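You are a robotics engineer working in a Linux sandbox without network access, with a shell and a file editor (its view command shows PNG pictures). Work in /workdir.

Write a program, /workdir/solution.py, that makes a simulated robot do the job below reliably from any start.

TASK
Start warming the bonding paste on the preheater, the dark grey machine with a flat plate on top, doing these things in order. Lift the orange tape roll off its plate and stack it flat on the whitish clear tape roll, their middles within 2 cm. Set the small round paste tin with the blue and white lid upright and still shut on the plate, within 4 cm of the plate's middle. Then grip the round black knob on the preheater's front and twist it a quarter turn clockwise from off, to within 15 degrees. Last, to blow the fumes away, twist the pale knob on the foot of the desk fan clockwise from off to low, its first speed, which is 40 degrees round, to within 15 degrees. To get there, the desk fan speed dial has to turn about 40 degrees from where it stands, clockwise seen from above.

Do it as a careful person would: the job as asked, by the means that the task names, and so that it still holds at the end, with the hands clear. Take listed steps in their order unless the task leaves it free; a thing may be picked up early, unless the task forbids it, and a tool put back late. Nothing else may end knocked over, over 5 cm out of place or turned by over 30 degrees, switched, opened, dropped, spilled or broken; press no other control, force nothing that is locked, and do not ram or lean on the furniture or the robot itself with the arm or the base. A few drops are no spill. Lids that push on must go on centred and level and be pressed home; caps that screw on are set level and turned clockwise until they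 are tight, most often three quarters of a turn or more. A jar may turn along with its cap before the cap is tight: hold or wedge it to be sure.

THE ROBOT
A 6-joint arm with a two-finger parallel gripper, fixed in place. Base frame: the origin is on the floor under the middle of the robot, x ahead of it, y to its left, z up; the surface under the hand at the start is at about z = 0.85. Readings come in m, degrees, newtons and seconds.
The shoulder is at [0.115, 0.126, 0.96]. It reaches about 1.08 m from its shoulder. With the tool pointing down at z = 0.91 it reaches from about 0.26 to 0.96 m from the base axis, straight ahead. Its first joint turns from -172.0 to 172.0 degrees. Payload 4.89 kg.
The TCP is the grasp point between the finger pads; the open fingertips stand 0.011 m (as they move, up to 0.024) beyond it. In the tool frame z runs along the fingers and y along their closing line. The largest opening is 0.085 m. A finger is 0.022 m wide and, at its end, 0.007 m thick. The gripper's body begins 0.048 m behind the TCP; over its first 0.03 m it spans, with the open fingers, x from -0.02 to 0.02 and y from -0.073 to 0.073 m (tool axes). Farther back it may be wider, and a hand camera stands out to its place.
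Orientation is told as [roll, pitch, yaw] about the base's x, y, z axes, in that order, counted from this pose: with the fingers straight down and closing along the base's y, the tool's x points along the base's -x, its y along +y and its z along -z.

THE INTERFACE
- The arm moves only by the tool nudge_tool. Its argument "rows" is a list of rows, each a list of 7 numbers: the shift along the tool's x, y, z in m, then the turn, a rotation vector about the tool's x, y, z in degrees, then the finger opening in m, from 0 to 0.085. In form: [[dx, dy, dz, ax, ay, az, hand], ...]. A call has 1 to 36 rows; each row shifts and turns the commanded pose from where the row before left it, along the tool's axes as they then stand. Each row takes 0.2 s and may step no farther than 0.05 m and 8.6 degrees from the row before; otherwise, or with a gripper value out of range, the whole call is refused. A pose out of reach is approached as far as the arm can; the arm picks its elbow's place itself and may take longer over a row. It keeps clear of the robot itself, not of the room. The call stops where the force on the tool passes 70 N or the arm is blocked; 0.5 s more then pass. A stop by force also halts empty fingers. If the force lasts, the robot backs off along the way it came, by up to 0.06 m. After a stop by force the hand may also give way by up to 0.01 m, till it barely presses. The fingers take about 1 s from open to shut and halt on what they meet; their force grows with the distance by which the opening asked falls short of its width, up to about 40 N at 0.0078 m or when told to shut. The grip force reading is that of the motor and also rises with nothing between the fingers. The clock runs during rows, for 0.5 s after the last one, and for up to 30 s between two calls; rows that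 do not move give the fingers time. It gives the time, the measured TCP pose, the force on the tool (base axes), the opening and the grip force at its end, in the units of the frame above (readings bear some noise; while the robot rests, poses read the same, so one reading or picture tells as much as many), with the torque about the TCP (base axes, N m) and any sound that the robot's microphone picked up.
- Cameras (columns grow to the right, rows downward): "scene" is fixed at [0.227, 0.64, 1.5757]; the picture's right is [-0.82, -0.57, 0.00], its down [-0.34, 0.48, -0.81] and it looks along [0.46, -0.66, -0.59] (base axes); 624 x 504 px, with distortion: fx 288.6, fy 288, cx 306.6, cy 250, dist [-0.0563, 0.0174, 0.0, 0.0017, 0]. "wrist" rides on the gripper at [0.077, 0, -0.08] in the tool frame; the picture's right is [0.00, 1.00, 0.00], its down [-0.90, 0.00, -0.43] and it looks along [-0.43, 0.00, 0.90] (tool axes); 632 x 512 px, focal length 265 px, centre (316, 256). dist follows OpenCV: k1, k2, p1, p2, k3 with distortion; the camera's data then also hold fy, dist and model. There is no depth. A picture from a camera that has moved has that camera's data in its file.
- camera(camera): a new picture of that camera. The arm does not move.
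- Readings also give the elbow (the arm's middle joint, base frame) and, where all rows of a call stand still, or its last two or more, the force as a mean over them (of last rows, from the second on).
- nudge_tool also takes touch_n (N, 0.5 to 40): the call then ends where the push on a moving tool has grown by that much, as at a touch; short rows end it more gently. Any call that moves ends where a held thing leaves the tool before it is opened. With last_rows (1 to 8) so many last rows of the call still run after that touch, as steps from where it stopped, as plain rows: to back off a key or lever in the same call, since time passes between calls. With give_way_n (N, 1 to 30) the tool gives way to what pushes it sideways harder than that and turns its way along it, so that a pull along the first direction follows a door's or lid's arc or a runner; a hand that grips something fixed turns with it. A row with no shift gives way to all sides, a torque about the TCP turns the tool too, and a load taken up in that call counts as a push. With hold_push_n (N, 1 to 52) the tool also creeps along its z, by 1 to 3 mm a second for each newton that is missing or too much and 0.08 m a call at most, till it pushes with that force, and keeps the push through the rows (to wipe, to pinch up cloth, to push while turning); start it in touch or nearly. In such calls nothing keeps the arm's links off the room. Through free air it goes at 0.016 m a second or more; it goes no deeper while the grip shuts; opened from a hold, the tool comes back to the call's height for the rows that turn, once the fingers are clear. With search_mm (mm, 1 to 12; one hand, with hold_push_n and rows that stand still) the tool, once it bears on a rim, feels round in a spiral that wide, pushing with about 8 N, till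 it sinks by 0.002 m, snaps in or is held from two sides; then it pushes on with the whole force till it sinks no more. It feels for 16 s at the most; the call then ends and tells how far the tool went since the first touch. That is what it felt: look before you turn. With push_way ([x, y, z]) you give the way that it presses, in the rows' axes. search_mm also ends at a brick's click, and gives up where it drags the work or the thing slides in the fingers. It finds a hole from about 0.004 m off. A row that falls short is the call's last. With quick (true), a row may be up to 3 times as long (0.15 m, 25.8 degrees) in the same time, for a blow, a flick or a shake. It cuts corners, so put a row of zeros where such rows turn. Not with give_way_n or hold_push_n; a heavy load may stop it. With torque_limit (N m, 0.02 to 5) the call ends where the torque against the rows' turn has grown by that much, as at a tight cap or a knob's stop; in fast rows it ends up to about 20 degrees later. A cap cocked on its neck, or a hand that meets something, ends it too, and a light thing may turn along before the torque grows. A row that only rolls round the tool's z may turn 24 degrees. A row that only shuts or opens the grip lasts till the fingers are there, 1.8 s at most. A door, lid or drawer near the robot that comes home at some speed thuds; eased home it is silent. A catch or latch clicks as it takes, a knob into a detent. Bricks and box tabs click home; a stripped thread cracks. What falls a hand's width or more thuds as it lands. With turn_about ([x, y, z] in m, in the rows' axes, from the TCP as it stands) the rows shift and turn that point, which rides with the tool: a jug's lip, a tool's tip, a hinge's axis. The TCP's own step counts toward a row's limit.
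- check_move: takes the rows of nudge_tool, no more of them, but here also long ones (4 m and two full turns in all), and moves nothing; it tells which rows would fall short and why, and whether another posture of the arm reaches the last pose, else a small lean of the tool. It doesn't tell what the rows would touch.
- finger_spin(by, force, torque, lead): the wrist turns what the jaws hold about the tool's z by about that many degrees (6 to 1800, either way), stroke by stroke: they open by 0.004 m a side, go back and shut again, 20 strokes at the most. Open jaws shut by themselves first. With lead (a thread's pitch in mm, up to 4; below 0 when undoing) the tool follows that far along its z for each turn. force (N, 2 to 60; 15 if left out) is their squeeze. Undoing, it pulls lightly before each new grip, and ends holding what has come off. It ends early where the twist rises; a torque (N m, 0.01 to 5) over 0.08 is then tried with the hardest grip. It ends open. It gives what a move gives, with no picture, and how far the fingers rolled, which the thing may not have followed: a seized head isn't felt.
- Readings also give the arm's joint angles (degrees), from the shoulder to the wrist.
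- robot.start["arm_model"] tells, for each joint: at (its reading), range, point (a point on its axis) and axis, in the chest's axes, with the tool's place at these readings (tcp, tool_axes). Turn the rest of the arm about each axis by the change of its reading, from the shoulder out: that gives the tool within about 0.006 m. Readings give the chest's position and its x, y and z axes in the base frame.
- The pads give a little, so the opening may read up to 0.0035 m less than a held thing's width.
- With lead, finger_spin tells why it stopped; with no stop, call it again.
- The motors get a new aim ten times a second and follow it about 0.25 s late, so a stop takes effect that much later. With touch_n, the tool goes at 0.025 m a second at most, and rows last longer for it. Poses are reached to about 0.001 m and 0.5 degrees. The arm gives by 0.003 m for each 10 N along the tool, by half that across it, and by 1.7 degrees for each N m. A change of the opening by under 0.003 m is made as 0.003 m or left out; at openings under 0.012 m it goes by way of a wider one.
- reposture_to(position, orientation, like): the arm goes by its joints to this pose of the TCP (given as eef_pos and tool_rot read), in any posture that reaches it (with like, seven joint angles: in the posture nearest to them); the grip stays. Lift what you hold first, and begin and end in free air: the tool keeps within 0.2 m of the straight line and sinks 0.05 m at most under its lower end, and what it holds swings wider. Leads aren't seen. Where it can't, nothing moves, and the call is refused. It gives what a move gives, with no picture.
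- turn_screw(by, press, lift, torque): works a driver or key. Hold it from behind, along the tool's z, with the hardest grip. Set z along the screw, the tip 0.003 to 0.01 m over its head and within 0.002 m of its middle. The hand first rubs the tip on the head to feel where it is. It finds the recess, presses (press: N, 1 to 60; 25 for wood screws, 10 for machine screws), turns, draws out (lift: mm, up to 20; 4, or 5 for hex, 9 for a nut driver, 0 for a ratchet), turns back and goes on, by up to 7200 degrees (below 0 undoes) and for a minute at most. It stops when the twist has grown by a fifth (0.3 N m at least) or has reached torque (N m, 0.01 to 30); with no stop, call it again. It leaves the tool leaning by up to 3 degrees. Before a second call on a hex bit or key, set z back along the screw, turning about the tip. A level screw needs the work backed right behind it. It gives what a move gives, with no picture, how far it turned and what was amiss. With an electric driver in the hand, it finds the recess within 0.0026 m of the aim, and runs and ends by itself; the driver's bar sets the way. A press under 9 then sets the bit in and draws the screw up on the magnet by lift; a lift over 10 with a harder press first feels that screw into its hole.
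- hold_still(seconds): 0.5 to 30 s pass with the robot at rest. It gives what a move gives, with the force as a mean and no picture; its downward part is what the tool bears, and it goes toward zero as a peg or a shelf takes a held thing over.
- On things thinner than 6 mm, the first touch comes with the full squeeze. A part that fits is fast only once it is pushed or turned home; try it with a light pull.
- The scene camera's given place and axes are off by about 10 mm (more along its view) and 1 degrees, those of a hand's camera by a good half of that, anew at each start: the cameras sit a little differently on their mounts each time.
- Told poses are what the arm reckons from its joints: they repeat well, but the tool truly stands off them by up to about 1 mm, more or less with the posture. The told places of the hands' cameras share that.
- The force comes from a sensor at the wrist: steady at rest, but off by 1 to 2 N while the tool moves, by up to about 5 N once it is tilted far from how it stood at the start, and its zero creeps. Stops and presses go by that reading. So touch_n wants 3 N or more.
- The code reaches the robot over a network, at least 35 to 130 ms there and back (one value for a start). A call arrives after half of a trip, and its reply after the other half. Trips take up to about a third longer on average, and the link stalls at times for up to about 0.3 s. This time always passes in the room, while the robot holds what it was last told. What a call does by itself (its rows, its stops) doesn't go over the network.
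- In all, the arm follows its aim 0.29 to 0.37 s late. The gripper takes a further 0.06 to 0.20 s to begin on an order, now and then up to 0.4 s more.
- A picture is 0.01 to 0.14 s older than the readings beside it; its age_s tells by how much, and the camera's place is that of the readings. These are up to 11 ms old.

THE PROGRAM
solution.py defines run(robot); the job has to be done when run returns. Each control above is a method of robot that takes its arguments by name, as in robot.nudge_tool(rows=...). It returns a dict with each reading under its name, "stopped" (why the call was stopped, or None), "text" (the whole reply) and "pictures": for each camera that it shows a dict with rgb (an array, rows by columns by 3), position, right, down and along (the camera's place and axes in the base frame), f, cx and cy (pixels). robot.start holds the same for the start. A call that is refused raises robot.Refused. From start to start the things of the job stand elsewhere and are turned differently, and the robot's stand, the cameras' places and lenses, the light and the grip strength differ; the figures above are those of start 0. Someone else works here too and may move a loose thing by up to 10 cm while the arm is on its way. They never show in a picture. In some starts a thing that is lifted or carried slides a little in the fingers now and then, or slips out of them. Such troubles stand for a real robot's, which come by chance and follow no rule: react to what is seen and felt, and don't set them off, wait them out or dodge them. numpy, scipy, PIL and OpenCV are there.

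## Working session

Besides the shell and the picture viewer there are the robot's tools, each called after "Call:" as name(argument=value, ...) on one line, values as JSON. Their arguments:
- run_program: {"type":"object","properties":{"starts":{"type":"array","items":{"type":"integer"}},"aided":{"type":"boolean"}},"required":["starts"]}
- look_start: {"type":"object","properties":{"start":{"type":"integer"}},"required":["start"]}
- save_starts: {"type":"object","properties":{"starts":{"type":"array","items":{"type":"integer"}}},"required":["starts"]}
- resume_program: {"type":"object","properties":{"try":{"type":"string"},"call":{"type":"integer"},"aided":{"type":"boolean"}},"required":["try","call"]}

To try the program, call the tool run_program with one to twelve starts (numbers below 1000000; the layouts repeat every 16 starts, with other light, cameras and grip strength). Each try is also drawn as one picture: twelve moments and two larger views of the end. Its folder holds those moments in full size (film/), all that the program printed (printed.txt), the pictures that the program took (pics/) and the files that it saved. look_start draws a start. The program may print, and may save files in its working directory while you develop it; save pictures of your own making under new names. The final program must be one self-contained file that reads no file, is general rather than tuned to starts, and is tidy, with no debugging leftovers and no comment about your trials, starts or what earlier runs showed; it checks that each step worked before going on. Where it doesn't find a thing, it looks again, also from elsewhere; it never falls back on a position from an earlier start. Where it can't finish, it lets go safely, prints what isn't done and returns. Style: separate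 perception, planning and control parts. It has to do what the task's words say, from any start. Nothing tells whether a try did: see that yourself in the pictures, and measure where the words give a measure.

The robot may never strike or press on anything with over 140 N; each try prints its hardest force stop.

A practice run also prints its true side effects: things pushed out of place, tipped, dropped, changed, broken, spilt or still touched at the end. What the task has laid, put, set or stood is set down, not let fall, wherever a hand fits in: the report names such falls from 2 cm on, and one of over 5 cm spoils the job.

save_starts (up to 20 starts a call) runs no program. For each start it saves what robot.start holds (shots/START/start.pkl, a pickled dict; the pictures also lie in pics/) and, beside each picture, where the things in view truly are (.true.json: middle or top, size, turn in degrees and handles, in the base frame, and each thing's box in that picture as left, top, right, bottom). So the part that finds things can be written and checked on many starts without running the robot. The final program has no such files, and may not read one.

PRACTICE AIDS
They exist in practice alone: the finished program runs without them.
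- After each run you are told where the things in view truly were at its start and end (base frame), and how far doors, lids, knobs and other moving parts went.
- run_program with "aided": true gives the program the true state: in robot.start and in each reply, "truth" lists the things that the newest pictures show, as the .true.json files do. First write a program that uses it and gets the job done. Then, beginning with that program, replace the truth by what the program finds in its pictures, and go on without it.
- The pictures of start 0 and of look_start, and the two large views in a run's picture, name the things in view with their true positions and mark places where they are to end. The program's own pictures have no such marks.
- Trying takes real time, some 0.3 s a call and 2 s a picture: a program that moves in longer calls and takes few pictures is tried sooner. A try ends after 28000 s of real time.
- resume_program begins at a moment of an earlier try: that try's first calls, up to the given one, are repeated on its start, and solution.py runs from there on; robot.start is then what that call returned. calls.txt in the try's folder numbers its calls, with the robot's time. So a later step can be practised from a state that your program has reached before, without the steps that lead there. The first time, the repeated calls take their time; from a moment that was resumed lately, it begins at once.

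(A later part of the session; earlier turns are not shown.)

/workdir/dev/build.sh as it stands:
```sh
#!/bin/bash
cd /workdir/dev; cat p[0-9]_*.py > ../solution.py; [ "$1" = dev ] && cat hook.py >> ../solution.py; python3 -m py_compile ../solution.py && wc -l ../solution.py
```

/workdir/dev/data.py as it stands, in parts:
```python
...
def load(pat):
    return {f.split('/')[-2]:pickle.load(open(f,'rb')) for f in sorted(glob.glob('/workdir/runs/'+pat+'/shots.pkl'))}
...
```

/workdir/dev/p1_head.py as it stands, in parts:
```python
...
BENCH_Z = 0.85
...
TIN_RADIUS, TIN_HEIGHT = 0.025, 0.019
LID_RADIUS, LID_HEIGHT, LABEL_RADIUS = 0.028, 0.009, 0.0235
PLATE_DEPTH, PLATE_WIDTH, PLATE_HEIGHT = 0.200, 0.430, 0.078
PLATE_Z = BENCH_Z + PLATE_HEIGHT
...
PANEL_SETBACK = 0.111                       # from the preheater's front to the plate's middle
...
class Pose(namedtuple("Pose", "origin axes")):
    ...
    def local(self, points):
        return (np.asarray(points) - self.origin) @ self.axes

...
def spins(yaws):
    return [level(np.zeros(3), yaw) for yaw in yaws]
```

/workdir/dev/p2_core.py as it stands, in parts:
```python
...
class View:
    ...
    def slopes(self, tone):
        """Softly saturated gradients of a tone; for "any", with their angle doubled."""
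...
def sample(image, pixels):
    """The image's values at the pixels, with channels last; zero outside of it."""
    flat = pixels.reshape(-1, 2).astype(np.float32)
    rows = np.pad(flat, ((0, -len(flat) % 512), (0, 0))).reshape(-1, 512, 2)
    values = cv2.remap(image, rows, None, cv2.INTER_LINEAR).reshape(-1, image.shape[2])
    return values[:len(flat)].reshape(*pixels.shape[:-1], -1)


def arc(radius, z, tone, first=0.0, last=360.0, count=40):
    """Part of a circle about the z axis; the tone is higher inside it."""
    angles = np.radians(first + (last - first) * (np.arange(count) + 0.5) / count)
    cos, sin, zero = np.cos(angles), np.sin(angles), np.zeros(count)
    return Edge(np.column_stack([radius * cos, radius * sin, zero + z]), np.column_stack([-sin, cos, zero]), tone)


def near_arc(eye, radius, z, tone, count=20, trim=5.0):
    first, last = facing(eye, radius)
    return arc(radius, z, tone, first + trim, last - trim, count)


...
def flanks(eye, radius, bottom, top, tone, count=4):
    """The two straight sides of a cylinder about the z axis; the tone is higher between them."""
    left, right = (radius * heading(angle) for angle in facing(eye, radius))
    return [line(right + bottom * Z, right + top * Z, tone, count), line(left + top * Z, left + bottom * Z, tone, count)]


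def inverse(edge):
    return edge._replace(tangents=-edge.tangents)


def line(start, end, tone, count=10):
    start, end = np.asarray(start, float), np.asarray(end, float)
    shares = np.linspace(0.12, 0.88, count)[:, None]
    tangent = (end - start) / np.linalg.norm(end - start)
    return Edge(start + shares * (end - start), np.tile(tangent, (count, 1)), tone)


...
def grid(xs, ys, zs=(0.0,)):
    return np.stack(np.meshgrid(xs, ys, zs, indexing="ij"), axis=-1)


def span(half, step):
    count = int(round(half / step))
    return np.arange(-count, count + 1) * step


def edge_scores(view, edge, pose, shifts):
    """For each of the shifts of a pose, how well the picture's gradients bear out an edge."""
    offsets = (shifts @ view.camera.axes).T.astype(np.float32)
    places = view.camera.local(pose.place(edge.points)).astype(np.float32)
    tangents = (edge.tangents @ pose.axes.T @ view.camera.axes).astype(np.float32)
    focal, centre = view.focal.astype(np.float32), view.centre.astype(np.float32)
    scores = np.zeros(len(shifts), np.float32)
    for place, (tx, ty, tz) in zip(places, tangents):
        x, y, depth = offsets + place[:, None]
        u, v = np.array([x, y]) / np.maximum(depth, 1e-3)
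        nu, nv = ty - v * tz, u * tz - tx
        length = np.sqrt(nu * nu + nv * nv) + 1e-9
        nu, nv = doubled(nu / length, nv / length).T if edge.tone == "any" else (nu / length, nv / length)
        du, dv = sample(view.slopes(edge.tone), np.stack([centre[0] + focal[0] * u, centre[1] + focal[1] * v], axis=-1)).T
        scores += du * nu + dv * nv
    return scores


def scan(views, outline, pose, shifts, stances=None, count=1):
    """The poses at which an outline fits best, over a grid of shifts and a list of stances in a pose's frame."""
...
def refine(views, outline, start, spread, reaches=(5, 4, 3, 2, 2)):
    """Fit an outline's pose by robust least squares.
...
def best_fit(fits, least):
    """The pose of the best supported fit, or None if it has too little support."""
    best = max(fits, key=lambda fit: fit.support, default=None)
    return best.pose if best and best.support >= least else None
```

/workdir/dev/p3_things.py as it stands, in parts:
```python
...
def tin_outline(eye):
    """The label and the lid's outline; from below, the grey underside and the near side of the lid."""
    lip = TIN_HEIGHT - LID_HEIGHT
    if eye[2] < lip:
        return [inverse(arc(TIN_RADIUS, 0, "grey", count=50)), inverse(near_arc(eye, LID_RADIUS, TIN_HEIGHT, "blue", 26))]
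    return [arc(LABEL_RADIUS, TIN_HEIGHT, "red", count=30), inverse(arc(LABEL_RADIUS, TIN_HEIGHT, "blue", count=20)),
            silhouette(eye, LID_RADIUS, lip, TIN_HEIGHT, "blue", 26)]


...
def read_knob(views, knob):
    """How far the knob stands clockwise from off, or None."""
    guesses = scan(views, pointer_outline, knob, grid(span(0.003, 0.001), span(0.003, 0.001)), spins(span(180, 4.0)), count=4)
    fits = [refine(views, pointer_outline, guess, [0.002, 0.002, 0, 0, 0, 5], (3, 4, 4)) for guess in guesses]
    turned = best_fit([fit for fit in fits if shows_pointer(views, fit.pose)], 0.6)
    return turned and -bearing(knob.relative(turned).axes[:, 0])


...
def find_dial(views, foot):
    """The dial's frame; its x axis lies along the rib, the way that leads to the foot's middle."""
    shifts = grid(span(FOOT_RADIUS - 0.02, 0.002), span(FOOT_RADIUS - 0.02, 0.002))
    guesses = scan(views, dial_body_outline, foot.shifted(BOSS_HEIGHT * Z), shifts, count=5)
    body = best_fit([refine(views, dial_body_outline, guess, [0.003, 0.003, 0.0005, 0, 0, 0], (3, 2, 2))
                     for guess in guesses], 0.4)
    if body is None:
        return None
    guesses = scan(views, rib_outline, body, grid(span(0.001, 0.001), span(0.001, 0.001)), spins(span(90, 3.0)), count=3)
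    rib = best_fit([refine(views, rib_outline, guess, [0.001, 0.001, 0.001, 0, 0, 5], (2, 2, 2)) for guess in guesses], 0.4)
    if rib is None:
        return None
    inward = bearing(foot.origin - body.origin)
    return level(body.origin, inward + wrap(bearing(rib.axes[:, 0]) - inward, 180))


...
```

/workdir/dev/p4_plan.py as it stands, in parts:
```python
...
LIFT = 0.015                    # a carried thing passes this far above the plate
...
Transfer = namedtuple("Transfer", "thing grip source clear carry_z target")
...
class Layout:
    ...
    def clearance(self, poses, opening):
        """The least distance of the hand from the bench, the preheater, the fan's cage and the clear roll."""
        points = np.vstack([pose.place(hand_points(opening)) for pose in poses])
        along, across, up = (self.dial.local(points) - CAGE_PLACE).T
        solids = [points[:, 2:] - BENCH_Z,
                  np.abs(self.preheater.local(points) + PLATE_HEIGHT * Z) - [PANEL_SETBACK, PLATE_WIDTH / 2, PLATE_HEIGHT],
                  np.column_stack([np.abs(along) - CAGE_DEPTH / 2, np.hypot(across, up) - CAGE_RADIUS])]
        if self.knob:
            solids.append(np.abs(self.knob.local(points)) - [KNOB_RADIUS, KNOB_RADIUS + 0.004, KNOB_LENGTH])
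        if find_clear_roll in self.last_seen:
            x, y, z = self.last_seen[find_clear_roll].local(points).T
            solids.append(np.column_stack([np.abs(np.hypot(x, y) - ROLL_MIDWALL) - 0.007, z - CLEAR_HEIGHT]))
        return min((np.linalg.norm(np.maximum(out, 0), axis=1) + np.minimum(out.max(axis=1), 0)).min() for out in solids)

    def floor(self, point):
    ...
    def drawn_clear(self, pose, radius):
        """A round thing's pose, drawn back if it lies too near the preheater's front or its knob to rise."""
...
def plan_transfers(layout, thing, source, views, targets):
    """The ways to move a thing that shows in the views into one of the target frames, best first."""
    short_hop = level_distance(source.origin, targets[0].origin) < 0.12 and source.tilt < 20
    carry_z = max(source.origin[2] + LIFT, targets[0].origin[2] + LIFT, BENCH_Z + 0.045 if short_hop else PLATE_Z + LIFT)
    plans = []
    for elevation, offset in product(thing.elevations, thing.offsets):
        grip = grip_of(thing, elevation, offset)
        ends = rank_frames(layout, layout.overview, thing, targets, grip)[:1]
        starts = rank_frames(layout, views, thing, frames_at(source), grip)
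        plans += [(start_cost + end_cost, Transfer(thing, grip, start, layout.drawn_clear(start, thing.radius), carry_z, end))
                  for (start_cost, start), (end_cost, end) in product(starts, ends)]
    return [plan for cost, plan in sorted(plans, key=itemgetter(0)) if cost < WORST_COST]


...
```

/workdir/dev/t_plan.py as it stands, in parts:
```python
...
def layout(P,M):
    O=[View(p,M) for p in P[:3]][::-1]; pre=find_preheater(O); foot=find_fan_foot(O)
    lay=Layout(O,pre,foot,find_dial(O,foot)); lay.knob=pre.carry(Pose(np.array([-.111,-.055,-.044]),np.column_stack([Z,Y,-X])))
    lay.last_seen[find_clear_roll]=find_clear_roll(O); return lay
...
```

```bash
cd /workdir/dev; awk 'length>120{print FILENAME":"FNR": "length}' p[0-9]_*.py; ./build.sh; python3 - <<'E'
import ast,re,collections
src=open('/workdir/solution.py').read()
t=ast.parse(src)
names=collections.Counter(re.findall(r'[A-Za-z_]\w*',src))
defs=set()
for n in ast.walk(t):
    if isinstance(n,(ast.FunctionDef,ast.ClassDef)): defs.add(n.name)
    if isinstance(n,ast.Name) and isinstance(n.ctx,ast.Store): defs.add(n.id)
    if isinstance(n,ast.Attribute) and isinstance(n.ctx,ast.Store): defs.add(n.attr)
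    if isinstance(n,ast.alias): defs.add(n.asname or n.name)
    if isinstance(n,ast.arg): defs.add(n.arg)
print([d for d in defs if names[d]<2])
E
python3 -m pyflakes ../solution.py 2>&1 | head; cat /workdir/shots/0/*wrist.true.json 2>/dev/null | head -c 2500; ls /workdir/shots/0 /workdir/shots/0/pics
```

```text
p2_core.py:104: 121
p2_core.py:152: 122
p3_things.py:48: 122
p3_things.py:189: 126
p3_things.py:208: 121
p3_things.py:209: 124
p4_plan.py:42: 123
p4_plan.py:49: 121
p4_plan.py:168: 121
p4_plan.py:174: 126
1152 ../solution.py
['run']
python3.13: No module named pyflakes
/workdir/shots/0:
pics
start.pkl

/workdir/shots/0/pics:
000_scene.json
000_scene.png
000_scene.true.json
000_wrist.json
000_wrist.png
000_wrist.true.json
```

```bash
cd /workdir/dev; python3 - <<'E'
import re
def sub(f,a,b):
    s=open(f).read(); assert s.count(a)==1,(f,a,s.count(a)); open(f,'w').write(s.replace(a,b))
sub('p2_core.py','''    return [line(right + bottom * Z, right + top * Z, tone, count), line(left + top * Z, left + bottom * Z, tone, count)]''',
'''    return [line(right + bottom * Z, right + top * Z, tone, count),
            line(left + top * Z, left + bottom * Z, tone, count)]''')
sub('p2_core.py','''        du, dv = sample(view.slopes(edge.tone), np.stack([centre[0] + focal[0] * u, centre[1] + focal[1] * v], axis=-1)).T
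''','''        pixels = np.stack([centre[0] + focal[0] * u, centre[1] + focal[1] * v], axis=-1)
        du, dv = sample(view.slopes(edge.tone), pixels).T
''')
sub('p3_things.py','''        return [inverse(arc(TIN_RADIUS, 0, "grey", count=50)), inverse(near_arc(eye, LID_RADIUS, TIN_HEIGHT, "blue", 26))]''',
'''        return [inverse(arc(TIN_RADIUS, 0, "grey", count=50)),
                inverse(near_arc(eye, LID_RADIUS, TIN_HEIGHT, "blue", 26))]''')
sub('p3_things.py','''    guesses = scan(views, pointer_outline, knob, grid(span(0.003, 0.001), span(0.003, 0.001)), spins(span(180, 4.0)), count=4)
''','''    shifts = grid(span(0.003, 0.001), span(0.003, 0.001))
    guesses = scan(views, pointer_outline, knob, shifts, spins(span(180, 4.0)), count=4)
''')
sub('p3_things.py','''    guesses = scan(views, rib_outline, body, grid(span(0.001, 0.001), span(0.001, 0.001)), spins(span(90, 3.0)), count=3)
    rib = best_fit([refine(views, rib_outline, guess, [0.001, 0.001, 0.001, 0, 0, 5], (2, 2, 2)) for guess in guesses], 0.4)
''','''    shifts = grid(span(0.001, 0.001), span(0.001, 0.001))
    guesses = scan(views, rib_outline, body, shifts, spins(span(90, 3.0)), count=3)
    rib = best_fit([refine(views, rib_outline, guess, [0.001, 0.001, 0.001, 0, 0, 5], (2, 2, 2))
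                    for guess in guesses], 0.4)
''')
sub('p4_plan.py','''        solids = [points[:, 2:] - BENCH_Z,
                  np.abs(self.preheater.local(points) + PLATE_HEIGHT * Z) - [PANEL_SETBACK, PLATE_WIDTH / 2, PLATE_HEIGHT],
''','''        housing = self.preheater.local(points) + PLATE_HEIGHT * Z
        solids = [points[:, 2:] - BENCH_Z,
                  np.abs(housing) - [PANEL_SETBACK, PLATE_WIDTH / 2, PLATE_HEIGHT],
''')
sub('p4_plan.py','''        return min((np.linalg.norm(np.maximum(out, 0), axis=1) + np.minimum(out.max(axis=1), 0)).min() for out in solids)''',
'''        return min((np.linalg.norm(np.maximum(out, 0), axis=1) + np.minimum(out.max(axis=1), 0)).min()
                   for out in solids)''')
sub('p4_plan.py','''    carry_z = max(source.origin[2] + LIFT, targets[0].origin[2] + LIFT, BENCH_Z + 0.045 if short_hop else PLATE_Z + LIFT)
''','''    carry_z = LIFT + max(source.origin[2], targets[0].origin[2], BENCH_Z + 0.03 if short_hop else PLATE_Z)
''')
sub('p4_plan.py','''        plans += [(start_cost + end_cost, Transfer(thing, grip, start, layout.drawn_clear(start, thing.radius), carry_z, end))
                  for (start_cost, start), (end_cost, end) in product(starts, ends)]
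''','''        for (start_cost, start), (end_cost, end) in product(starts, ends):
            clear = layout.drawn_clear(start, thing.radius)
            plans.append((start_cost + end_cost, Transfer(thing, grip, start, clear, carry_z, end)))
''')
E
awk 'length>120{print FILENAME":"FNR": "length}' p[0-9]_*.py; ./build.sh dev; python3 -c "
import json
d=json.load(open('/workdir/shots/0/pics/000_scene.true.json'))
print(json.dumps(d)[:2500])"
```

```text
1198 ../solution.py
{"time_s": 0.0, "things": [{"name": "heat tape roll", "centre": [0.909, 0.047, 0.933], "size": [0.092, 0.092, 0.01], "yaw": 168.0, "tilt": 0, "foot_top_z": [0.928, 0.938], "box": [235, 241, 261, 257]}, {"name": "clear tape roll", "centre": [0.615, 0.102, 0.856], "size": [0.092, 0.092, 0.012], "yaw": 87.0, "tilt": 0, "foot_top_z": [0.85, 0.862], "box": [290, 293, 317, 315]}, {"name": "preheater plate", "top": [0.88, 0.055, 0.928], "size": [0.43, 0.2], "yaw": -90.0}, {"name": "preheater dial", "centre": [0.761, 0.0, 0.884], "handles": [[0.758, 0.0, 0.884]], "moves": "turns", "axis": [1.0, 0.0, 0.0], "pivot": [0.769, 0.0, 0.884], "now": 0.0, "shut_open": [0.0, 270.0], "box": [283, 262, 290, 270]}, {"name": "desk fan speed dial", "centre": [0.861, -0.257, 0.897], "handles": [[0.861, -0.257, 0.896]], "moves": "turns", "axis": [0.0, 0.0, -1.0], "pivot": [0.861, -0.257, 0.886], "now": 0.0, "shut_open": [0.0, 120.0], "box": [301, 221, 308, 230]}, {"name": "paste tin lid", "centre": [0.657, -0.06, 0.865], "size": [0.056, 0.056, 0.009], "yaw": -90.0, "tilt": 0, "foot_top_z": [0.86, 0.869], "box": [312, 266, 326, 277]}, {"name": "rubber stamp", "centre": [0.59, -0.2, 0.889], "size": [0.062, 0.032, 0.078], "yaw": -80.0, "tilt": 0, "foot_top_z": [0.85, 0.928], "handles": [[0.59, -0.2, 0.911]], "box": [346, 245, 358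, 266]}, {"name": "desk fan vanes", "centre": [0.887, -0.269, 1.115], "moves": "turns", "axis": [0.91, -0.42, 0.0], "pivot": [0.911, -0.281, 1.115], "now": -0.0, "shut_open": [0.0, 180.0], "box": [276, 151, 325, 202]}, {"name": "ink pad", "centre": [0.62, -0.34, 0.858], "size": [0.11, 0.144, 0.016], "yaw": -90.0, "tilt": 0, "foot_top_z": [0.85, 0.866], "box": [341, 230, 382, 254]}, {"name": "preheater", "centre": [0.877, 0.055, 0.889], "size": [0.43, 0.216, 0.078], "yaw": -90.0, "tilt": 0, "foot_top_z": [0.85, 0.928], "box": [188, 221, 307, 313]}]}
```

Call:
run_program(starts=[1600,1601,1602,1603,1604,1605,1606,1607,1608,1609,1610,1611])

```text
start 1600: the program ran to its end; ended at 197 s after 139 calls; force stops 0; side effects: none; picture: runs/013_start1600/film.png
truly, at the start (base frame, m): heat tape roll middle [0.909, 0.047, 0.933], turned 168.0 degrees; clear tape roll middle [0.615, 0.102, 0.856], turned 87.0 degrees; bonding paste tin middle [0.657, -0.06, 0.858], turned -90.0 degrees; preheater plate top [0.88, 0.055, 0.928], turned -90.0 degrees; preheater dial middle [0.761, 0.0, 0.884], turned to 0.0 degrees (shut 0.0, open 270.0); desk fan speed dial middle [0.861, -0.257, 0.897], turned to 0.0 degrees (shut 0.0, open 120.0)
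truly, at the end (base frame, m): heat tape roll middle [0.615, 0.101, 0.867], turned 170.0 degrees; clear tape roll middle [0.615, 0.102, 0.856], turned 87.0 degrees; bonding paste tin middle [0.877, 0.054, 0.936], turned -90.0 degrees; preheater plate top [0.88, 0.055, 0.928], turned -90.0 degrees; preheater dial middle [0.761, 0.0, 0.884], turned to 89.6 degrees (shut 0.0, open 270.0); desk fan speed dial middle [0.861, -0.257, 0.897], turned to 45.9 degrees (shut 0.0, open 120.0); paste tin lid middle [0.877, 0.054, 0.943], turned -90.0 degrees; rubber stamp middle [0.59, -0.2, 0.889], turned -80.0 degrees; preheater middle [0.877, 0.055, 0.889], turned -90.0 degrees
truly, parts that move: preheater dial turns from 0 (shut) to 270 (open) degrees: 0 at the start, 0 to 89.6 on the way, 89.6 at the end; desk fan speed dial turns from 0 (shut) to 120 (open) degrees: 0 at the start, 0 to 45.9 on the way, 45.9 at the end; desk fan vanes turns from 0 (shut) to 180 (open) degrees: -0 at the start, -0 to 48263.2 on the way, 48263.2 at the end; test button slides from 0 (shut) to 3 (open) mm: -0 at the start, -0 to -0 on the way, -0 at the end
The job is done.

start 1601: the program ran to its end; ended at 184 s after 139 calls; force stops 0; side effects: none; picture: runs/013_start1601/film.png
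truly, at the start (base frame, m): heat tape roll middle [0.857, 0.19, 0.933], turned 165.0 degrees; clear tape roll middle [0.679, 0.173, 0.856], turned -76.0 degrees; bonding paste tin middle [0.657, -0.01, 0.858], turned -90.0 degrees; preheater plate top [0.88, 0.105, 0.928], turned -90.0 degrees; preheater dial middle [0.761, 0.05, 0.884], turned to 0.0 degrees (shut 0.0, open 270.0); desk fan speed dial middle [0.861, -0.207, 0.897], turned to 0.0 degrees (shut 0.0, open 120.0); paste tin lid middle [0.657, -0.01, 0.865], turned -90.0 degrees
truly, at the end (base frame, m): heat tape roll middle [0.68, 0.172, 0.867], turned 165.0 degrees; clear tape roll middle [0.679, 0.173, 0.856], turned -76.0 degrees; bonding paste tin middle [0.882, 0.104, 0.936], turned -90.0 degrees; preheater plate top [0.88, 0.105, 0.928], turned -90.0 degrees; preheater dial middle [0.761, 0.05, 0.884], turned to 88.7 degrees (shut 0.0, open 270.0); desk fan speed dial middle [0.861, -0.207, 0.897], turned to 47.5 degrees (shut 0.0, open 120.0); rubber stamp middle [0.59, -0.15, 0.889], turned -80.0 degrees; paste tin lid middle [0.882, 0.104, 0.943], turned -90.0 degrees; desk fan vanes middle [0.887, -0.219, 1.115], turned to 66901.1 degrees (shut 0.0, open 180.0); preheater middle [0.877, 0.105, 0.889], turned -90.0 degrees
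truly, parts that move: preheater dial turns from 0 (shut) to 270 (open) degrees: 0 at the start, 0 to 88.8 on the way, 88.7 at the end; desk fan speed dial turns from 0 (shut) to 120 (open) degrees: 0 at the start, 0 to 47.5 on the way, 47.5 at the end; desk fan vanes turns from 0 (shut) to 180 (open) degrees: -0 at the start, -0 to 66901.1 on the way, 66901.1 at the end; test button slides from 0 (shut) to 3 (open) mm: -0 at the start, -0 to -0 on the way, -0 at the end; tester lid turns from 0 (shut) to 100 (open) degrees: 100 at the start, 100 to 100 on the way, 100 at the end
The job is done.

start 1602: the program ran to its end; ended at 191 s after 139 calls; force stops 0; side effects: none; picture: runs/013_start1602/film.png
truly, at the start (base frame, m): heat tape roll middle [0.856, 0.189, 0.933], turned 143.0 degrees; clear tape roll middle [0.618, 0.268, 0.856], turned 113.0 degrees; bonding paste tin middle [0.657, -0.01, 0.858], turned -90.0 degrees; preheater plate top [0.88, 0.105, 0.928], turned -90.0 degrees; preheater dial middle [0.761, 0.05, 0.884], turned to 0.0 degrees (shut 0.0, open 270.0); desk fan speed dial middle [0.861, -0.208, 0.897], turned to 0.0 degrees (shut 0.0, open 120.0); rubber stamp middle [0.59, -0.15, 0.889], turned -80.0 degrees; ink pad middle [0.62, -0.29, 0.858], turned -90.0 degrees
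truly, at the end (base frame, m): heat tape roll middle [0.619, 0.268, 0.867], turned 143.0 degrees; clear tape roll middle [0.618, 0.268, 0.856], turned 113.0 degrees; bonding paste tin middle [0.881, 0.105, 0.936], turned -91.0 degrees; preheater plate top [0.88, 0.105, 0.928], turned -90.0 degrees; preheater dial middle [0.761, 0.05, 0.884], turned to 91.8 degrees (shut 0.0, open 270.0); desk fan speed dial middle [0.861, -0.208, 0.897], turned to 46.7 degrees (shut 0.0, open 120.0); rubber stamp middle [0.59, -0.15, 0.889], turned -80.0 degrees; paste tin lid middle [0.881, 0.105, 0.943], turned -91.0 degrees; desk fan vanes middle [0.887, -0.22, 1.115], turned to 70435.8 degrees (shut 0.0, open 180.0); preheater middle [0.877, 0.105, 0.889], turned -90.0 degrees
truly, parts that move: preheater dial turns from 0 (shut) to 270 (open) degrees: 0 at the start, 0 to 91.8 on the way, 91.8 at the end; desk fan speed dial turns from 0 (shut) to 120 (open) degrees: 0 at the start, 0 to 46.7 on the way, 46.7 at the end; desk fan vanes turns from 0 (shut) to 180 (open) degrees: -0 at the start, -0 to 70435.8 on the way, 70435.8 at the end; test button slides from 0 (shut) to 3 (open) mm: -0 at the start, -0 to -0 on the way, -0 at the end; tester lid turns from 0 (shut) to 100 (open) degrees: 100 at the start, 100 to 100 on the way, 100 at the end
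The job is done.

start 1603: the program ran to its end; ended at 200 s after 146 calls; force stops 0; side effects: none; picture: runs/013_start1603/film.png
truly, at the start (base frame, m): heat tape roll middle [0.933, 0.127, 0.933], turned -110.0 degrees; clear tape roll middle [0.668, 0.242, 0.856], turned -25.0 degrees; bonding paste tin middle [0.657, 0.04, 0.858], turned -90.0 degrees; preheater plate top [0.88, 0.155, 0.928], turned -90.0 degrees; preheater dial middle [0.761, 0.1, 0.884], turned to 0.0 degrees (shut 0.0, open 270.0); desk fan speed dial middle [0.861, -0.157, 0.897], turned to 0.0 degrees (shut 0.0, open 120.0); ink pad middle [0.62, -0.24, 0.858], turned -90.0 degrees; rubber stamp middle [0.59, -0.1, 0.889], turned -80.0 degrees
truly, at the end (base frame, m): heat tape roll middle [0.667, 0.242, 0.867], turned -79.0 degrees; clear tape roll middle [0.668, 0.242, 0.856], turned -24.0 degrees; bonding paste tin middle [0.879, 0.155, 0.936], turned -90.0 degrees; preheater plate top [0.88, 0.155, 0.928], turned -90.0 degrees; preheater dial middle [0.761, 0.1, 0.884], turned to 90.9 degrees (shut 0.0, open 270.0); desk fan speed dial middle [0.861, -0.157, 0.897], turned to 46.0 degrees (shut 0.0, open 120.0); rubber stamp middle [0.59, -0.1, 0.889], turned -80.0 degrees; desk fan vanes middle [0.887, -0.169, 1.115], turned to 72430.2 degrees (shut 0.0, open 180.0); paste tin lid middle [0.879, 0.155, 0.943], turned -90.0 degrees
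truly, parts that move: preheater dial turns from 0 (shut) to 270 (open) degrees: 0 at the start, 0 to 90.9 on the way, 90.9 at the end; desk fan speed dial turns from 0 (shut) to 120 (open) degrees: 0 at the start, 0 to 46 on the way, 46 at the end; desk fan vanes turns from 0 (shut) to 180 (open) degrees: -0 at the start, -0 to 72430.2 on the way, 72430.2 at the end; test button slides from 0 (shut) to 3 (open) mm: -0 at the start, -0 to -0 on the way, -0 at the end
The job is done.

start 1604: the program ran to its end; ended at 185 s after 139 calls; force stops 0; side effects: none; picture: runs/013_start1604/film.png
truly, at the start (base frame, m): heat tape roll middle [0.833, 0.163, 0.933], turned -136.0 degrees; clear tape roll middle [0.586, 0.259, 0.856], turned 104.0 degrees; bonding paste tin middle [0.657, 0.04, 0.858], turned -90.0 degrees; preheater plate top [0.88, 0.155, 0.928], turned -90.0 degrees; preheater dial middle [0.761, 0.1, 0.884], turned to 0.0 degrees (shut 0.0, open 270.0); desk fan speed dial middle [0.861, -0.158, 0.897], turned to 0.0 degrees (shut 0.0, open 120.0)
truly, at the end (base frame, m): heat tape roll middle [0.587, 0.258, 0.867], turned -134.0 degrees; clear tape roll middle [0.586, 0.259, 0.856], turned 104.0 degrees; bonding paste tin middle [0.879, 0.154, 0.936], turned -90.0 degrees; preheater plate top [0.88, 0.155, 0.928], turned -90.0 degrees; preheater dial middle [0.761, 0.1, 0.884], turned to 89.3 degrees (shut 0.0, open 270.0); desk fan speed dial middle [0.861, -0.158, 0.897], turned to 47.2 degrees (shut 0.0, open 120.0); rubber stamp middle [0.59, -0.1, 0.889], turned -80.0 degrees; desk fan vanes middle [0.887, -0.17, 1.115], turned to 68794.7 degrees (shut 0.0, open 180.0); paste tin lid middle [0.879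, 0.154, 0.943], turned -90.0 degrees
truly, parts that move: preheater dial turns from 0 (shut) to 270 (open) degrees: 0 at the start, 0 to 89.3 on the way, 89.3 at the end; desk fan speed dial turns from 0 (shut) to 120 (open) degrees: 0 at the start, 0 to 47.2 on the way, 47.2 at the end; desk fan vanes turns from 0 (shut) to 180 (open) degrees: -0 at the start, -0 to 68794.7 on the way, 68794.7 at the end; test button slides from 0 (shut) to 3 (open) mm: -0 at the start, -0 to -0 on the way, -0 at the end
The job is done.

start 1605: the program ran to its end; ended at 193 s after 139 calls; force stops 0; side effects: none; picture: runs/013_start1605/film.png
truly, at the start (base frame, m): heat tape roll middle [0.851, 0.15, 0.933], turned 103.0 degrees; clear tape roll middle [0.569, 0.15, 0.856], turned -82.0 degrees; bonding paste tin middle [0.657, -0.06, 0.858], turned -90.0 degrees; preheater plate top [0.88, 0.055, 0.928], turned -90.0 degrees; preheater dial middle [0.761, 0.0, 0.884], turned to 0.0 degrees (shut 0.0, open 270.0); desk fan speed dial middle [0.861, -0.257, 0.897], turned to 0.0 degrees (shut 0.0, open 120.0); rubber stamp middle [0.59, -0.2, 0.889], turned -80.0 degrees; ink pad middle [0.62, -0.34, 0.858], turned -90.0 degrees
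truly, at the end (base frame, m): heat tape roll middle [0.569, 0.15, 0.867], turned 101.0 degrees; clear tape roll middle [0.569, 0.15, 0.856], turned -82.0 degrees; bonding paste tin middle [0.877, 0.055, 0.936], turned -91.0 degrees; preheater plate top [0.88, 0.055, 0.928], turned -90.0 degrees; preheater dial middle [0.761, 0.0, 0.884], turned to 89.6 degrees (shut 0.0, open 270.0); desk fan speed dial middle [0.861, -0.257, 0.897], turned to 46.0 degrees (shut 0.0, open 120.0); paste tin lid middle [0.877, 0.055, 0.943], turned -91.0 degrees; rubber stamp middle [0.59, -0.2, 0.889], turned -80.0 degrees; preheater middle [0.877, 0.055, 0.889], turned -90.0 degrees
truly, parts that move: preheater dial turns from 0 (shut) to 270 (open) degrees: 0 at the start, 0 to 89.7 on the way, 89.6 at the end; desk fan speed dial turns from 0 (shut) to 120 (open) degrees: 0 at the start, 0 to 46 on the way, 46 at the end; desk fan vanes turns from 0 (shut) to 180 (open) degrees: -0 at the start, -0 to 49627.3 on the way, 49627.3 at the end; test button slides from 0 (shut) to 3 (open) mm: -0 at the start, -0 to -0 on the way, -0 at the end; tester lid turns from 0 (shut) to 100 (open) degrees: 100 at the start, 100 to 100 on the way, 100 at the end
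The job is done.

start 1606: the program ran to its end; ended at 219 s after 169 calls; force stops 0; side effects: none; picture: runs/013_start1606/film.png
truly, at the start (base frame, m): heat tape roll middle [0.895, -0.017, 0.933], turned 75.0 degrees; clear tape roll middle [0.667, 0.09, 0.856], turned 5.0 degrees; preheater plate top [0.93, 0.055, 0.928], turned -90.0 degrees; preheater dial middle [0.811, 0.0, 0.884], turned to 0.0 degrees (shut 0.0, open 270.0); desk fan speed dial middle [0.911, -0.258, 0.897], turned to 0.0 degrees (shut 0.0, open 120.0); rubber stamp middle [0.64, -0.2, 0.889], turned -80.0 degrees; paste tin lid middle [0.707, -0.06, 0.865], turned -90.0 degrees
truly, at the end (base frame, m): heat tape roll middle [0.666, 0.091, 0.867], turned 59.0 degrees; clear tape roll middle [0.667, 0.09, 0.856], turned 5.0 degrees; bonding paste tin middle [0.927, 0.055, 0.936], turned -90.0 degrees; preheater plate top [0.93, 0.055, 0.928], turned -90.0 degrees; preheater dial middle [0.811, 0.0, 0.884], turned to 90.9 degrees (shut 0.0, open 270.0); desk fan speed dial middle [0.911, -0.258, 0.897], turned to 47.1 degrees (shut 0.0, open 120.0); rubber stamp middle [0.64, -0.2, 0.889], turned -80.0 degrees; paste tin lid middle [0.927, 0.055, 0.943], turned -90.0 degrees
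truly, parts that move: preheater dial turns from 0 (shut) to 270 (open) degrees: 0 at the start, 0 to 90.9 on the way, 90.9 at the end; desk fan speed dial turns from 0 (shut) to 120 (open) degrees: 0 at the start, 0 to 47.1 on the way, 47.1 at the end; desk fan vanes turns from 0 (shut) to 180 (open) degrees: -0 at the start, -0 to 45838.1 on the way, 45838.1 at the end; test button slides from 0 (shut) to 3 (open) mm: -0 at the start, -0 to -0 on the way, -0 at the end
Looking again: the orange tape roll is not in the fingers
The job is done.

start 1607: the program ran to its end; ended at 196 s after 139 calls; force stops 0; side effects: none; picture: runs/013_start1607/film.png
truly, at the start (base frame, m): heat tape roll middle [0.833, 0.089, 0.933], turned 179.0 degrees; clear tape roll middle [0.678, 0.325, 0.856], turned -85.0 degrees; bonding paste tin middle [0.657, 0.04, 0.858], turned -90.0 degrees; preheater plate top [0.88, 0.155, 0.928], turned -90.0 degrees; preheater dial middle [0.761, 0.1, 0.884], turned to 0.0 degrees (shut 0.0, open 270.0); desk fan speed dial middle [0.861, -0.158, 0.897], turned to 0.0 degrees (shut 0.0, open 120.0)
truly, at the end (base frame, m): heat tape roll middle [0.678, 0.325, 0.867], turned 179.0 degrees; clear tape roll middle [0.678, 0.325, 0.856], turned -85.0 degrees; bonding paste tin middle [0.876, 0.155, 0.936], turned -90.0 degrees; preheater plate top [0.88, 0.155, 0.928], turned -90.0 degrees; preheater dial middle [0.761, 0.1, 0.884], turned to 89.2 degrees (shut 0.0, open 270.0); desk fan speed dial middle [0.861, -0.158, 0.897], turned to 46.2 degrees (shut 0.0, open 120.0); rubber stamp middle [0.59, -0.1, 0.889], turned -80.0 degrees; desk fan vanes middle [0.887, -0.17, 1.115], turned to 71723.3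 degrees (shut 0.0, open 180.0); paste tin lid middle [0.876, 0.155, 0.943], turned -90.0 degrees
truly, parts that move: preheater dial turns from 0 (shut) to 270 (open) degrees: 0 at the start, 0 to 89.2 on the way, 89.2 at the end; desk fan speed dial turns from 0 (shut) to 120 (open) degrees: 0 at the start, 0 to 46.2 on the way, 46.2 at the end; desk fan vanes turns from 0 (shut) to 180 (open) degrees: -0 at the start, -0 to 71723.3 on the way, 71723.3 at the end; test button slides from 0 (shut) to 3 (open) mm: -0 at the start, -0 to -0 on the way, -0 at the end; tester lid turns from 0 (shut) to 100 (open) degrees: 100 at the start, 100 to 100 on the way, 100 at the end
The job is done.

start 1608: the program ran to its end; ended at 186 s after 139 calls; force stops 0; side effects: none; picture: runs/013_start1608/film.png
truly, at the start (base frame, m): heat tape roll middle [0.881, 0.016, 0.933], turned 63.0 degrees; clear tape roll middle [0.597, 0.198, 0.856], turned -50.0 degrees; bonding paste tin middle [0.657, -0.01, 0.858], turned -90.0 degrees; preheater plate top [0.88, 0.105, 0.928], turned -90.0 degrees; preheater dial middle [0.761, 0.05, 0.884], turned to 0.0 degrees (shut 0.0, open 270.0); desk fan speed dial middle [0.861, -0.208, 0.897], turned to 0.0 degrees (shut 0.0, open 120.0); passed tray middle [0.6, 0.58, 0.864], turned -90.0 degrees; SB-3227 source board middle [0.632, 0.58, 0.855], turned -91.0 degrees
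truly, at the end (base frame, m): heat tape roll middle [0.597, 0.198, 0.867], turned 65.0 degrees; clear tape roll middle [0.597, 0.198, 0.856], turned -50.0 degrees; bonding paste tin middle [0.88, 0.105, 0.936], turned -90.0 degrees; preheater plate top [0.88, 0.105, 0.928], turned -90.0 degrees; preheater dial middle [0.761, 0.05, 0.884], turned to 89.8 degrees (shut 0.0, open 270.0); desk fan speed dial middle [0.861, -0.208, 0.897], turned to 45.7 degrees (shut 0.0, open 120.0); rubber stamp middle [0.59, -0.15, 0.889], turned -80.0 degrees; paste tin lid middle [0.88, 0.105, 0.943], turned -90.0 degrees; desk fan vanes middle [0.887, -0.22, 1.115], turned to 65790.2 degrees (shut 0.0, open 180.0); preheater middle [0.877, 0.105, 0.889], turned -90.0 degrees
truly, parts that move: preheater dial turns from 0 (shut) to 270 (open) degrees: 0 at the start, 0 to 89.9 on the way, 89.8 at the end; desk fan speed dial turns from 0 (shut) to 120 (open) degrees: 0 at the start, 0 to 45.7 on the way, 45.7 at the end; desk fan vanes turns from 0 (shut) to 180 (open) degrees: -0 at the start, -0 to 65790.2 on the way, 65790.2 at the end; test button slides from 0 (shut) to 3 (open) mm: -0 at the start, -0 to -0 on the way, -0 at the end
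The job is done.

start 1609: the program ran to its end; ended at 198 s after 139 calls; force stops 0; side effects: none; picture: runs/013_start1609/film.png
truly, at the start (base frame, m): heat tape roll middle [0.873, 0.182, 0.933], turned -78.0 degrees; clear tape roll middle [0.583, 0.135, 0.856], turned -167.0 degrees; bonding paste tin middle [0.657, -0.06, 0.858], turned -90.0 degrees; preheater plate top [0.88, 0.055, 0.928], turned -90.0 degrees; preheater dial middle [0.761, 0.0, 0.884], turned to 0.0 degrees (shut 0.0, open 270.0); desk fan speed dial middle [0.861, -0.257, 0.897], turned to 0.0 degrees (shut 0.0, open 120.0)
truly, at the end (base frame, m): heat tape roll middle [0.582, 0.135, 0.867], turned -79.0 degrees; clear tape roll middle [0.583, 0.135, 0.856], turned -167.0 degrees; bonding paste tin middle [0.877, 0.055, 0.936], turned -90.0 degrees; preheater plate top [0.88, 0.055, 0.928], turned -90.0 degrees; preheater dial middle [0.761, 0.0, 0.884], turned to 90.2 degrees (shut 0.0, open 270.0); desk fan speed dial middle [0.861, -0.257, 0.897], turned to 46.1 degrees (shut 0.0, open 120.0); paste tin lid middle [0.877, 0.055, 0.943], turned -90.0 degrees; rubber stamp middle [0.59, -0.2, 0.889], turned -80.0 degrees; preheater middle [0.877, 0.055, 0.889], turned -90.0 degrees
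truly, parts that move: preheater dial turns from 0 (shut) to 270 (open) degrees: 0 at the start, 0 to 90.2 on the way, 90.2 at the end; desk fan speed dial turns from 0 (shut) to 120 (open) degrees: 0 at the start, 0 to 46.1 on the way, 46.1 at the end; desk fan vanes turns from 0 (shut) to 180 (open) degrees: -0 at the start, -0 to 50662.9 on the way, 50662.9 at the end; test button slides from 0 (shut) to 3 (open) mm: -0 at the start, -0 to -0 on the way, -0 at the end; tester lid turns from 0 (shut) to 100 (open) degrees: 100 at the start, 100 to 100 on the way, 100 at the end
The job is done.

start 1610: the program ran to its end; ended at 181 s after 140 calls; force stops 0; side effects: none; picture: runs/013_start1610/film.png
truly, at the start (base frame, m): heat tape roll middle [0.881, 0.262, 0.933], turned -73.0 degrees; clear tape roll middle [0.624, 0.268, 0.856], turned -167.0 degrees; bonding paste tin middle [0.657, -0.01, 0.858], turned -90.0 degrees; preheater plate top [0.88, 0.105, 0.928], turned -90.0 degrees; preheater dial middle [0.761, 0.05, 0.884], turned to 0.0 degrees (shut 0.0, open 270.0); desk fan speed dial middle [0.861, -0.208, 0.897], turned to 0.0 degrees (shut 0.0, open 120.0)
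truly, at the end (base frame, m): heat tape roll middle [0.625, 0.268, 0.867], turned -73.0 degrees; clear tape roll middle [0.624, 0.268, 0.856], turned -167.0 degrees; bonding paste tin middle [0.882, 0.104, 0.936], turned -90.0 degrees; preheater plate top [0.88, 0.105, 0.928], turned -90.0 degrees; preheater dial middle [0.761, 0.05, 0.884], turned to 90.4 degrees (shut 0.0, open 270.0); desk fan speed dial middle [0.861, -0.208, 0.897], turned to 45.9 degrees (shut 0.0, open 120.0); rubber stamp middle [0.59, -0.15, 0.889], turned -80.0 degrees; paste tin lid middle [0.882, 0.104, 0.943], turned -90.0 degrees; desk fan vanes middle [0.887, -0.22, 1.115], turned to 63315.6 degrees (shut 0.0, open 180.0); preheater middle [0.877, 0.105, 0.889], turned -90.0 degrees
truly, parts that move: preheater dial turns from 0 (shut) to 270 (open) degrees: 0 at the start, 0 to 90.4 on the way, 90.4 at the end; desk fan speed dial turns from 0 (shut) to 120 (open) degrees: 0 at the start, 0 to 45.9 on the way, 45.9 at the end; desk fan vanes turns from 0 (shut) to 180 (open) degrees: -0 at the start, -0 to 63315.6 on the way, 63315.6 at the end; test button slides from 0 (shut) to 3 (open) mm: -0 at the start, -0 to -0 on the way, -0 at the end; tester lid turns from 0 (shut) to 100 (open) degrees: 100 at the start, 100 to 100 on the way, 100 at the end
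The job is done.

start 1611: the program ran to its end; ended at 184 s after 139 calls; force stops 0; side effects: none; picture: runs/013_start1611/film.png
truly, at the start (base frame, m): heat tape roll middle [0.866, -0.033, 0.933], turned 49.0 degrees; clear tape roll middle [0.558, 0.199, 0.856], turned -171.0 degrees; preheater plate top [0.88, 0.055, 0.928], turned -90.0 degrees; preheater dial middle [0.761, 0.0, 0.884], turned to 0.0 degrees (shut 0.0, open 270.0); desk fan speed dial middle [0.861, -0.258, 0.897], turned to 0.0 degrees (shut 0.0, open 120.0); rubber stamp middle [0.59, -0.2, 0.889], turned -80.0 degrees; ink pad middle [0.62, -0.34, 0.858], turned -90.0 degrees; paste tin lid middle [0.657, -0.06, 0.865], turned -90.0 degrees; desk fan vanes middle [0.887, -0.27, 1.115], turned to -0.0 degrees (shut 0.0, open 180.0)
truly, at the end (base frame, m): heat tape roll middle [0.559, 0.199, 0.867], turned 51.0 degrees; clear tape roll middle [0.558, 0.199, 0.856], turned -171.0 degrees; bonding paste tin middle [0.881, 0.052, 0.936], turned -90.0 degrees; preheater plate top [0.88, 0.055, 0.928], turned -90.0 degrees; preheater dial middle [0.761, 0.0, 0.884], turned to 89.7 degrees (shut 0.0, open 270.0); desk fan speed dial middle [0.861, -0.258, 0.897], turned to 46.7 degrees (shut 0.0, open 120.0); rubber stamp middle [0.59, -0.2, 0.889], turned -80.0 degrees; paste tin lid middle [0.881, 0.052, 0.943], turned -90.0 degrees; preheater middle [0.877, 0.055, 0.889], turned -90.0 degrees
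truly, parts that move: preheater dial turns from 0 (shut) to 270 (open) degrees: 0 at the start, 0 to 89.7 on the way, 89.7 at the end; desk fan speed dial turns from 0 (shut) to 120 (open) degrees: 0 at the start, 0 to 46.7 on the way, 46.7 at the end; desk fan vanes turns from 0 (shut) to 180 (open) degrees: -0 at the start, -0 to 45307.5 on the way, 45307.5 at the end; test button slides from 0 (shut) to 3 (open) mm: -0 at the start, -0 to -0 on the way, -0 at the end
The job is done.
```

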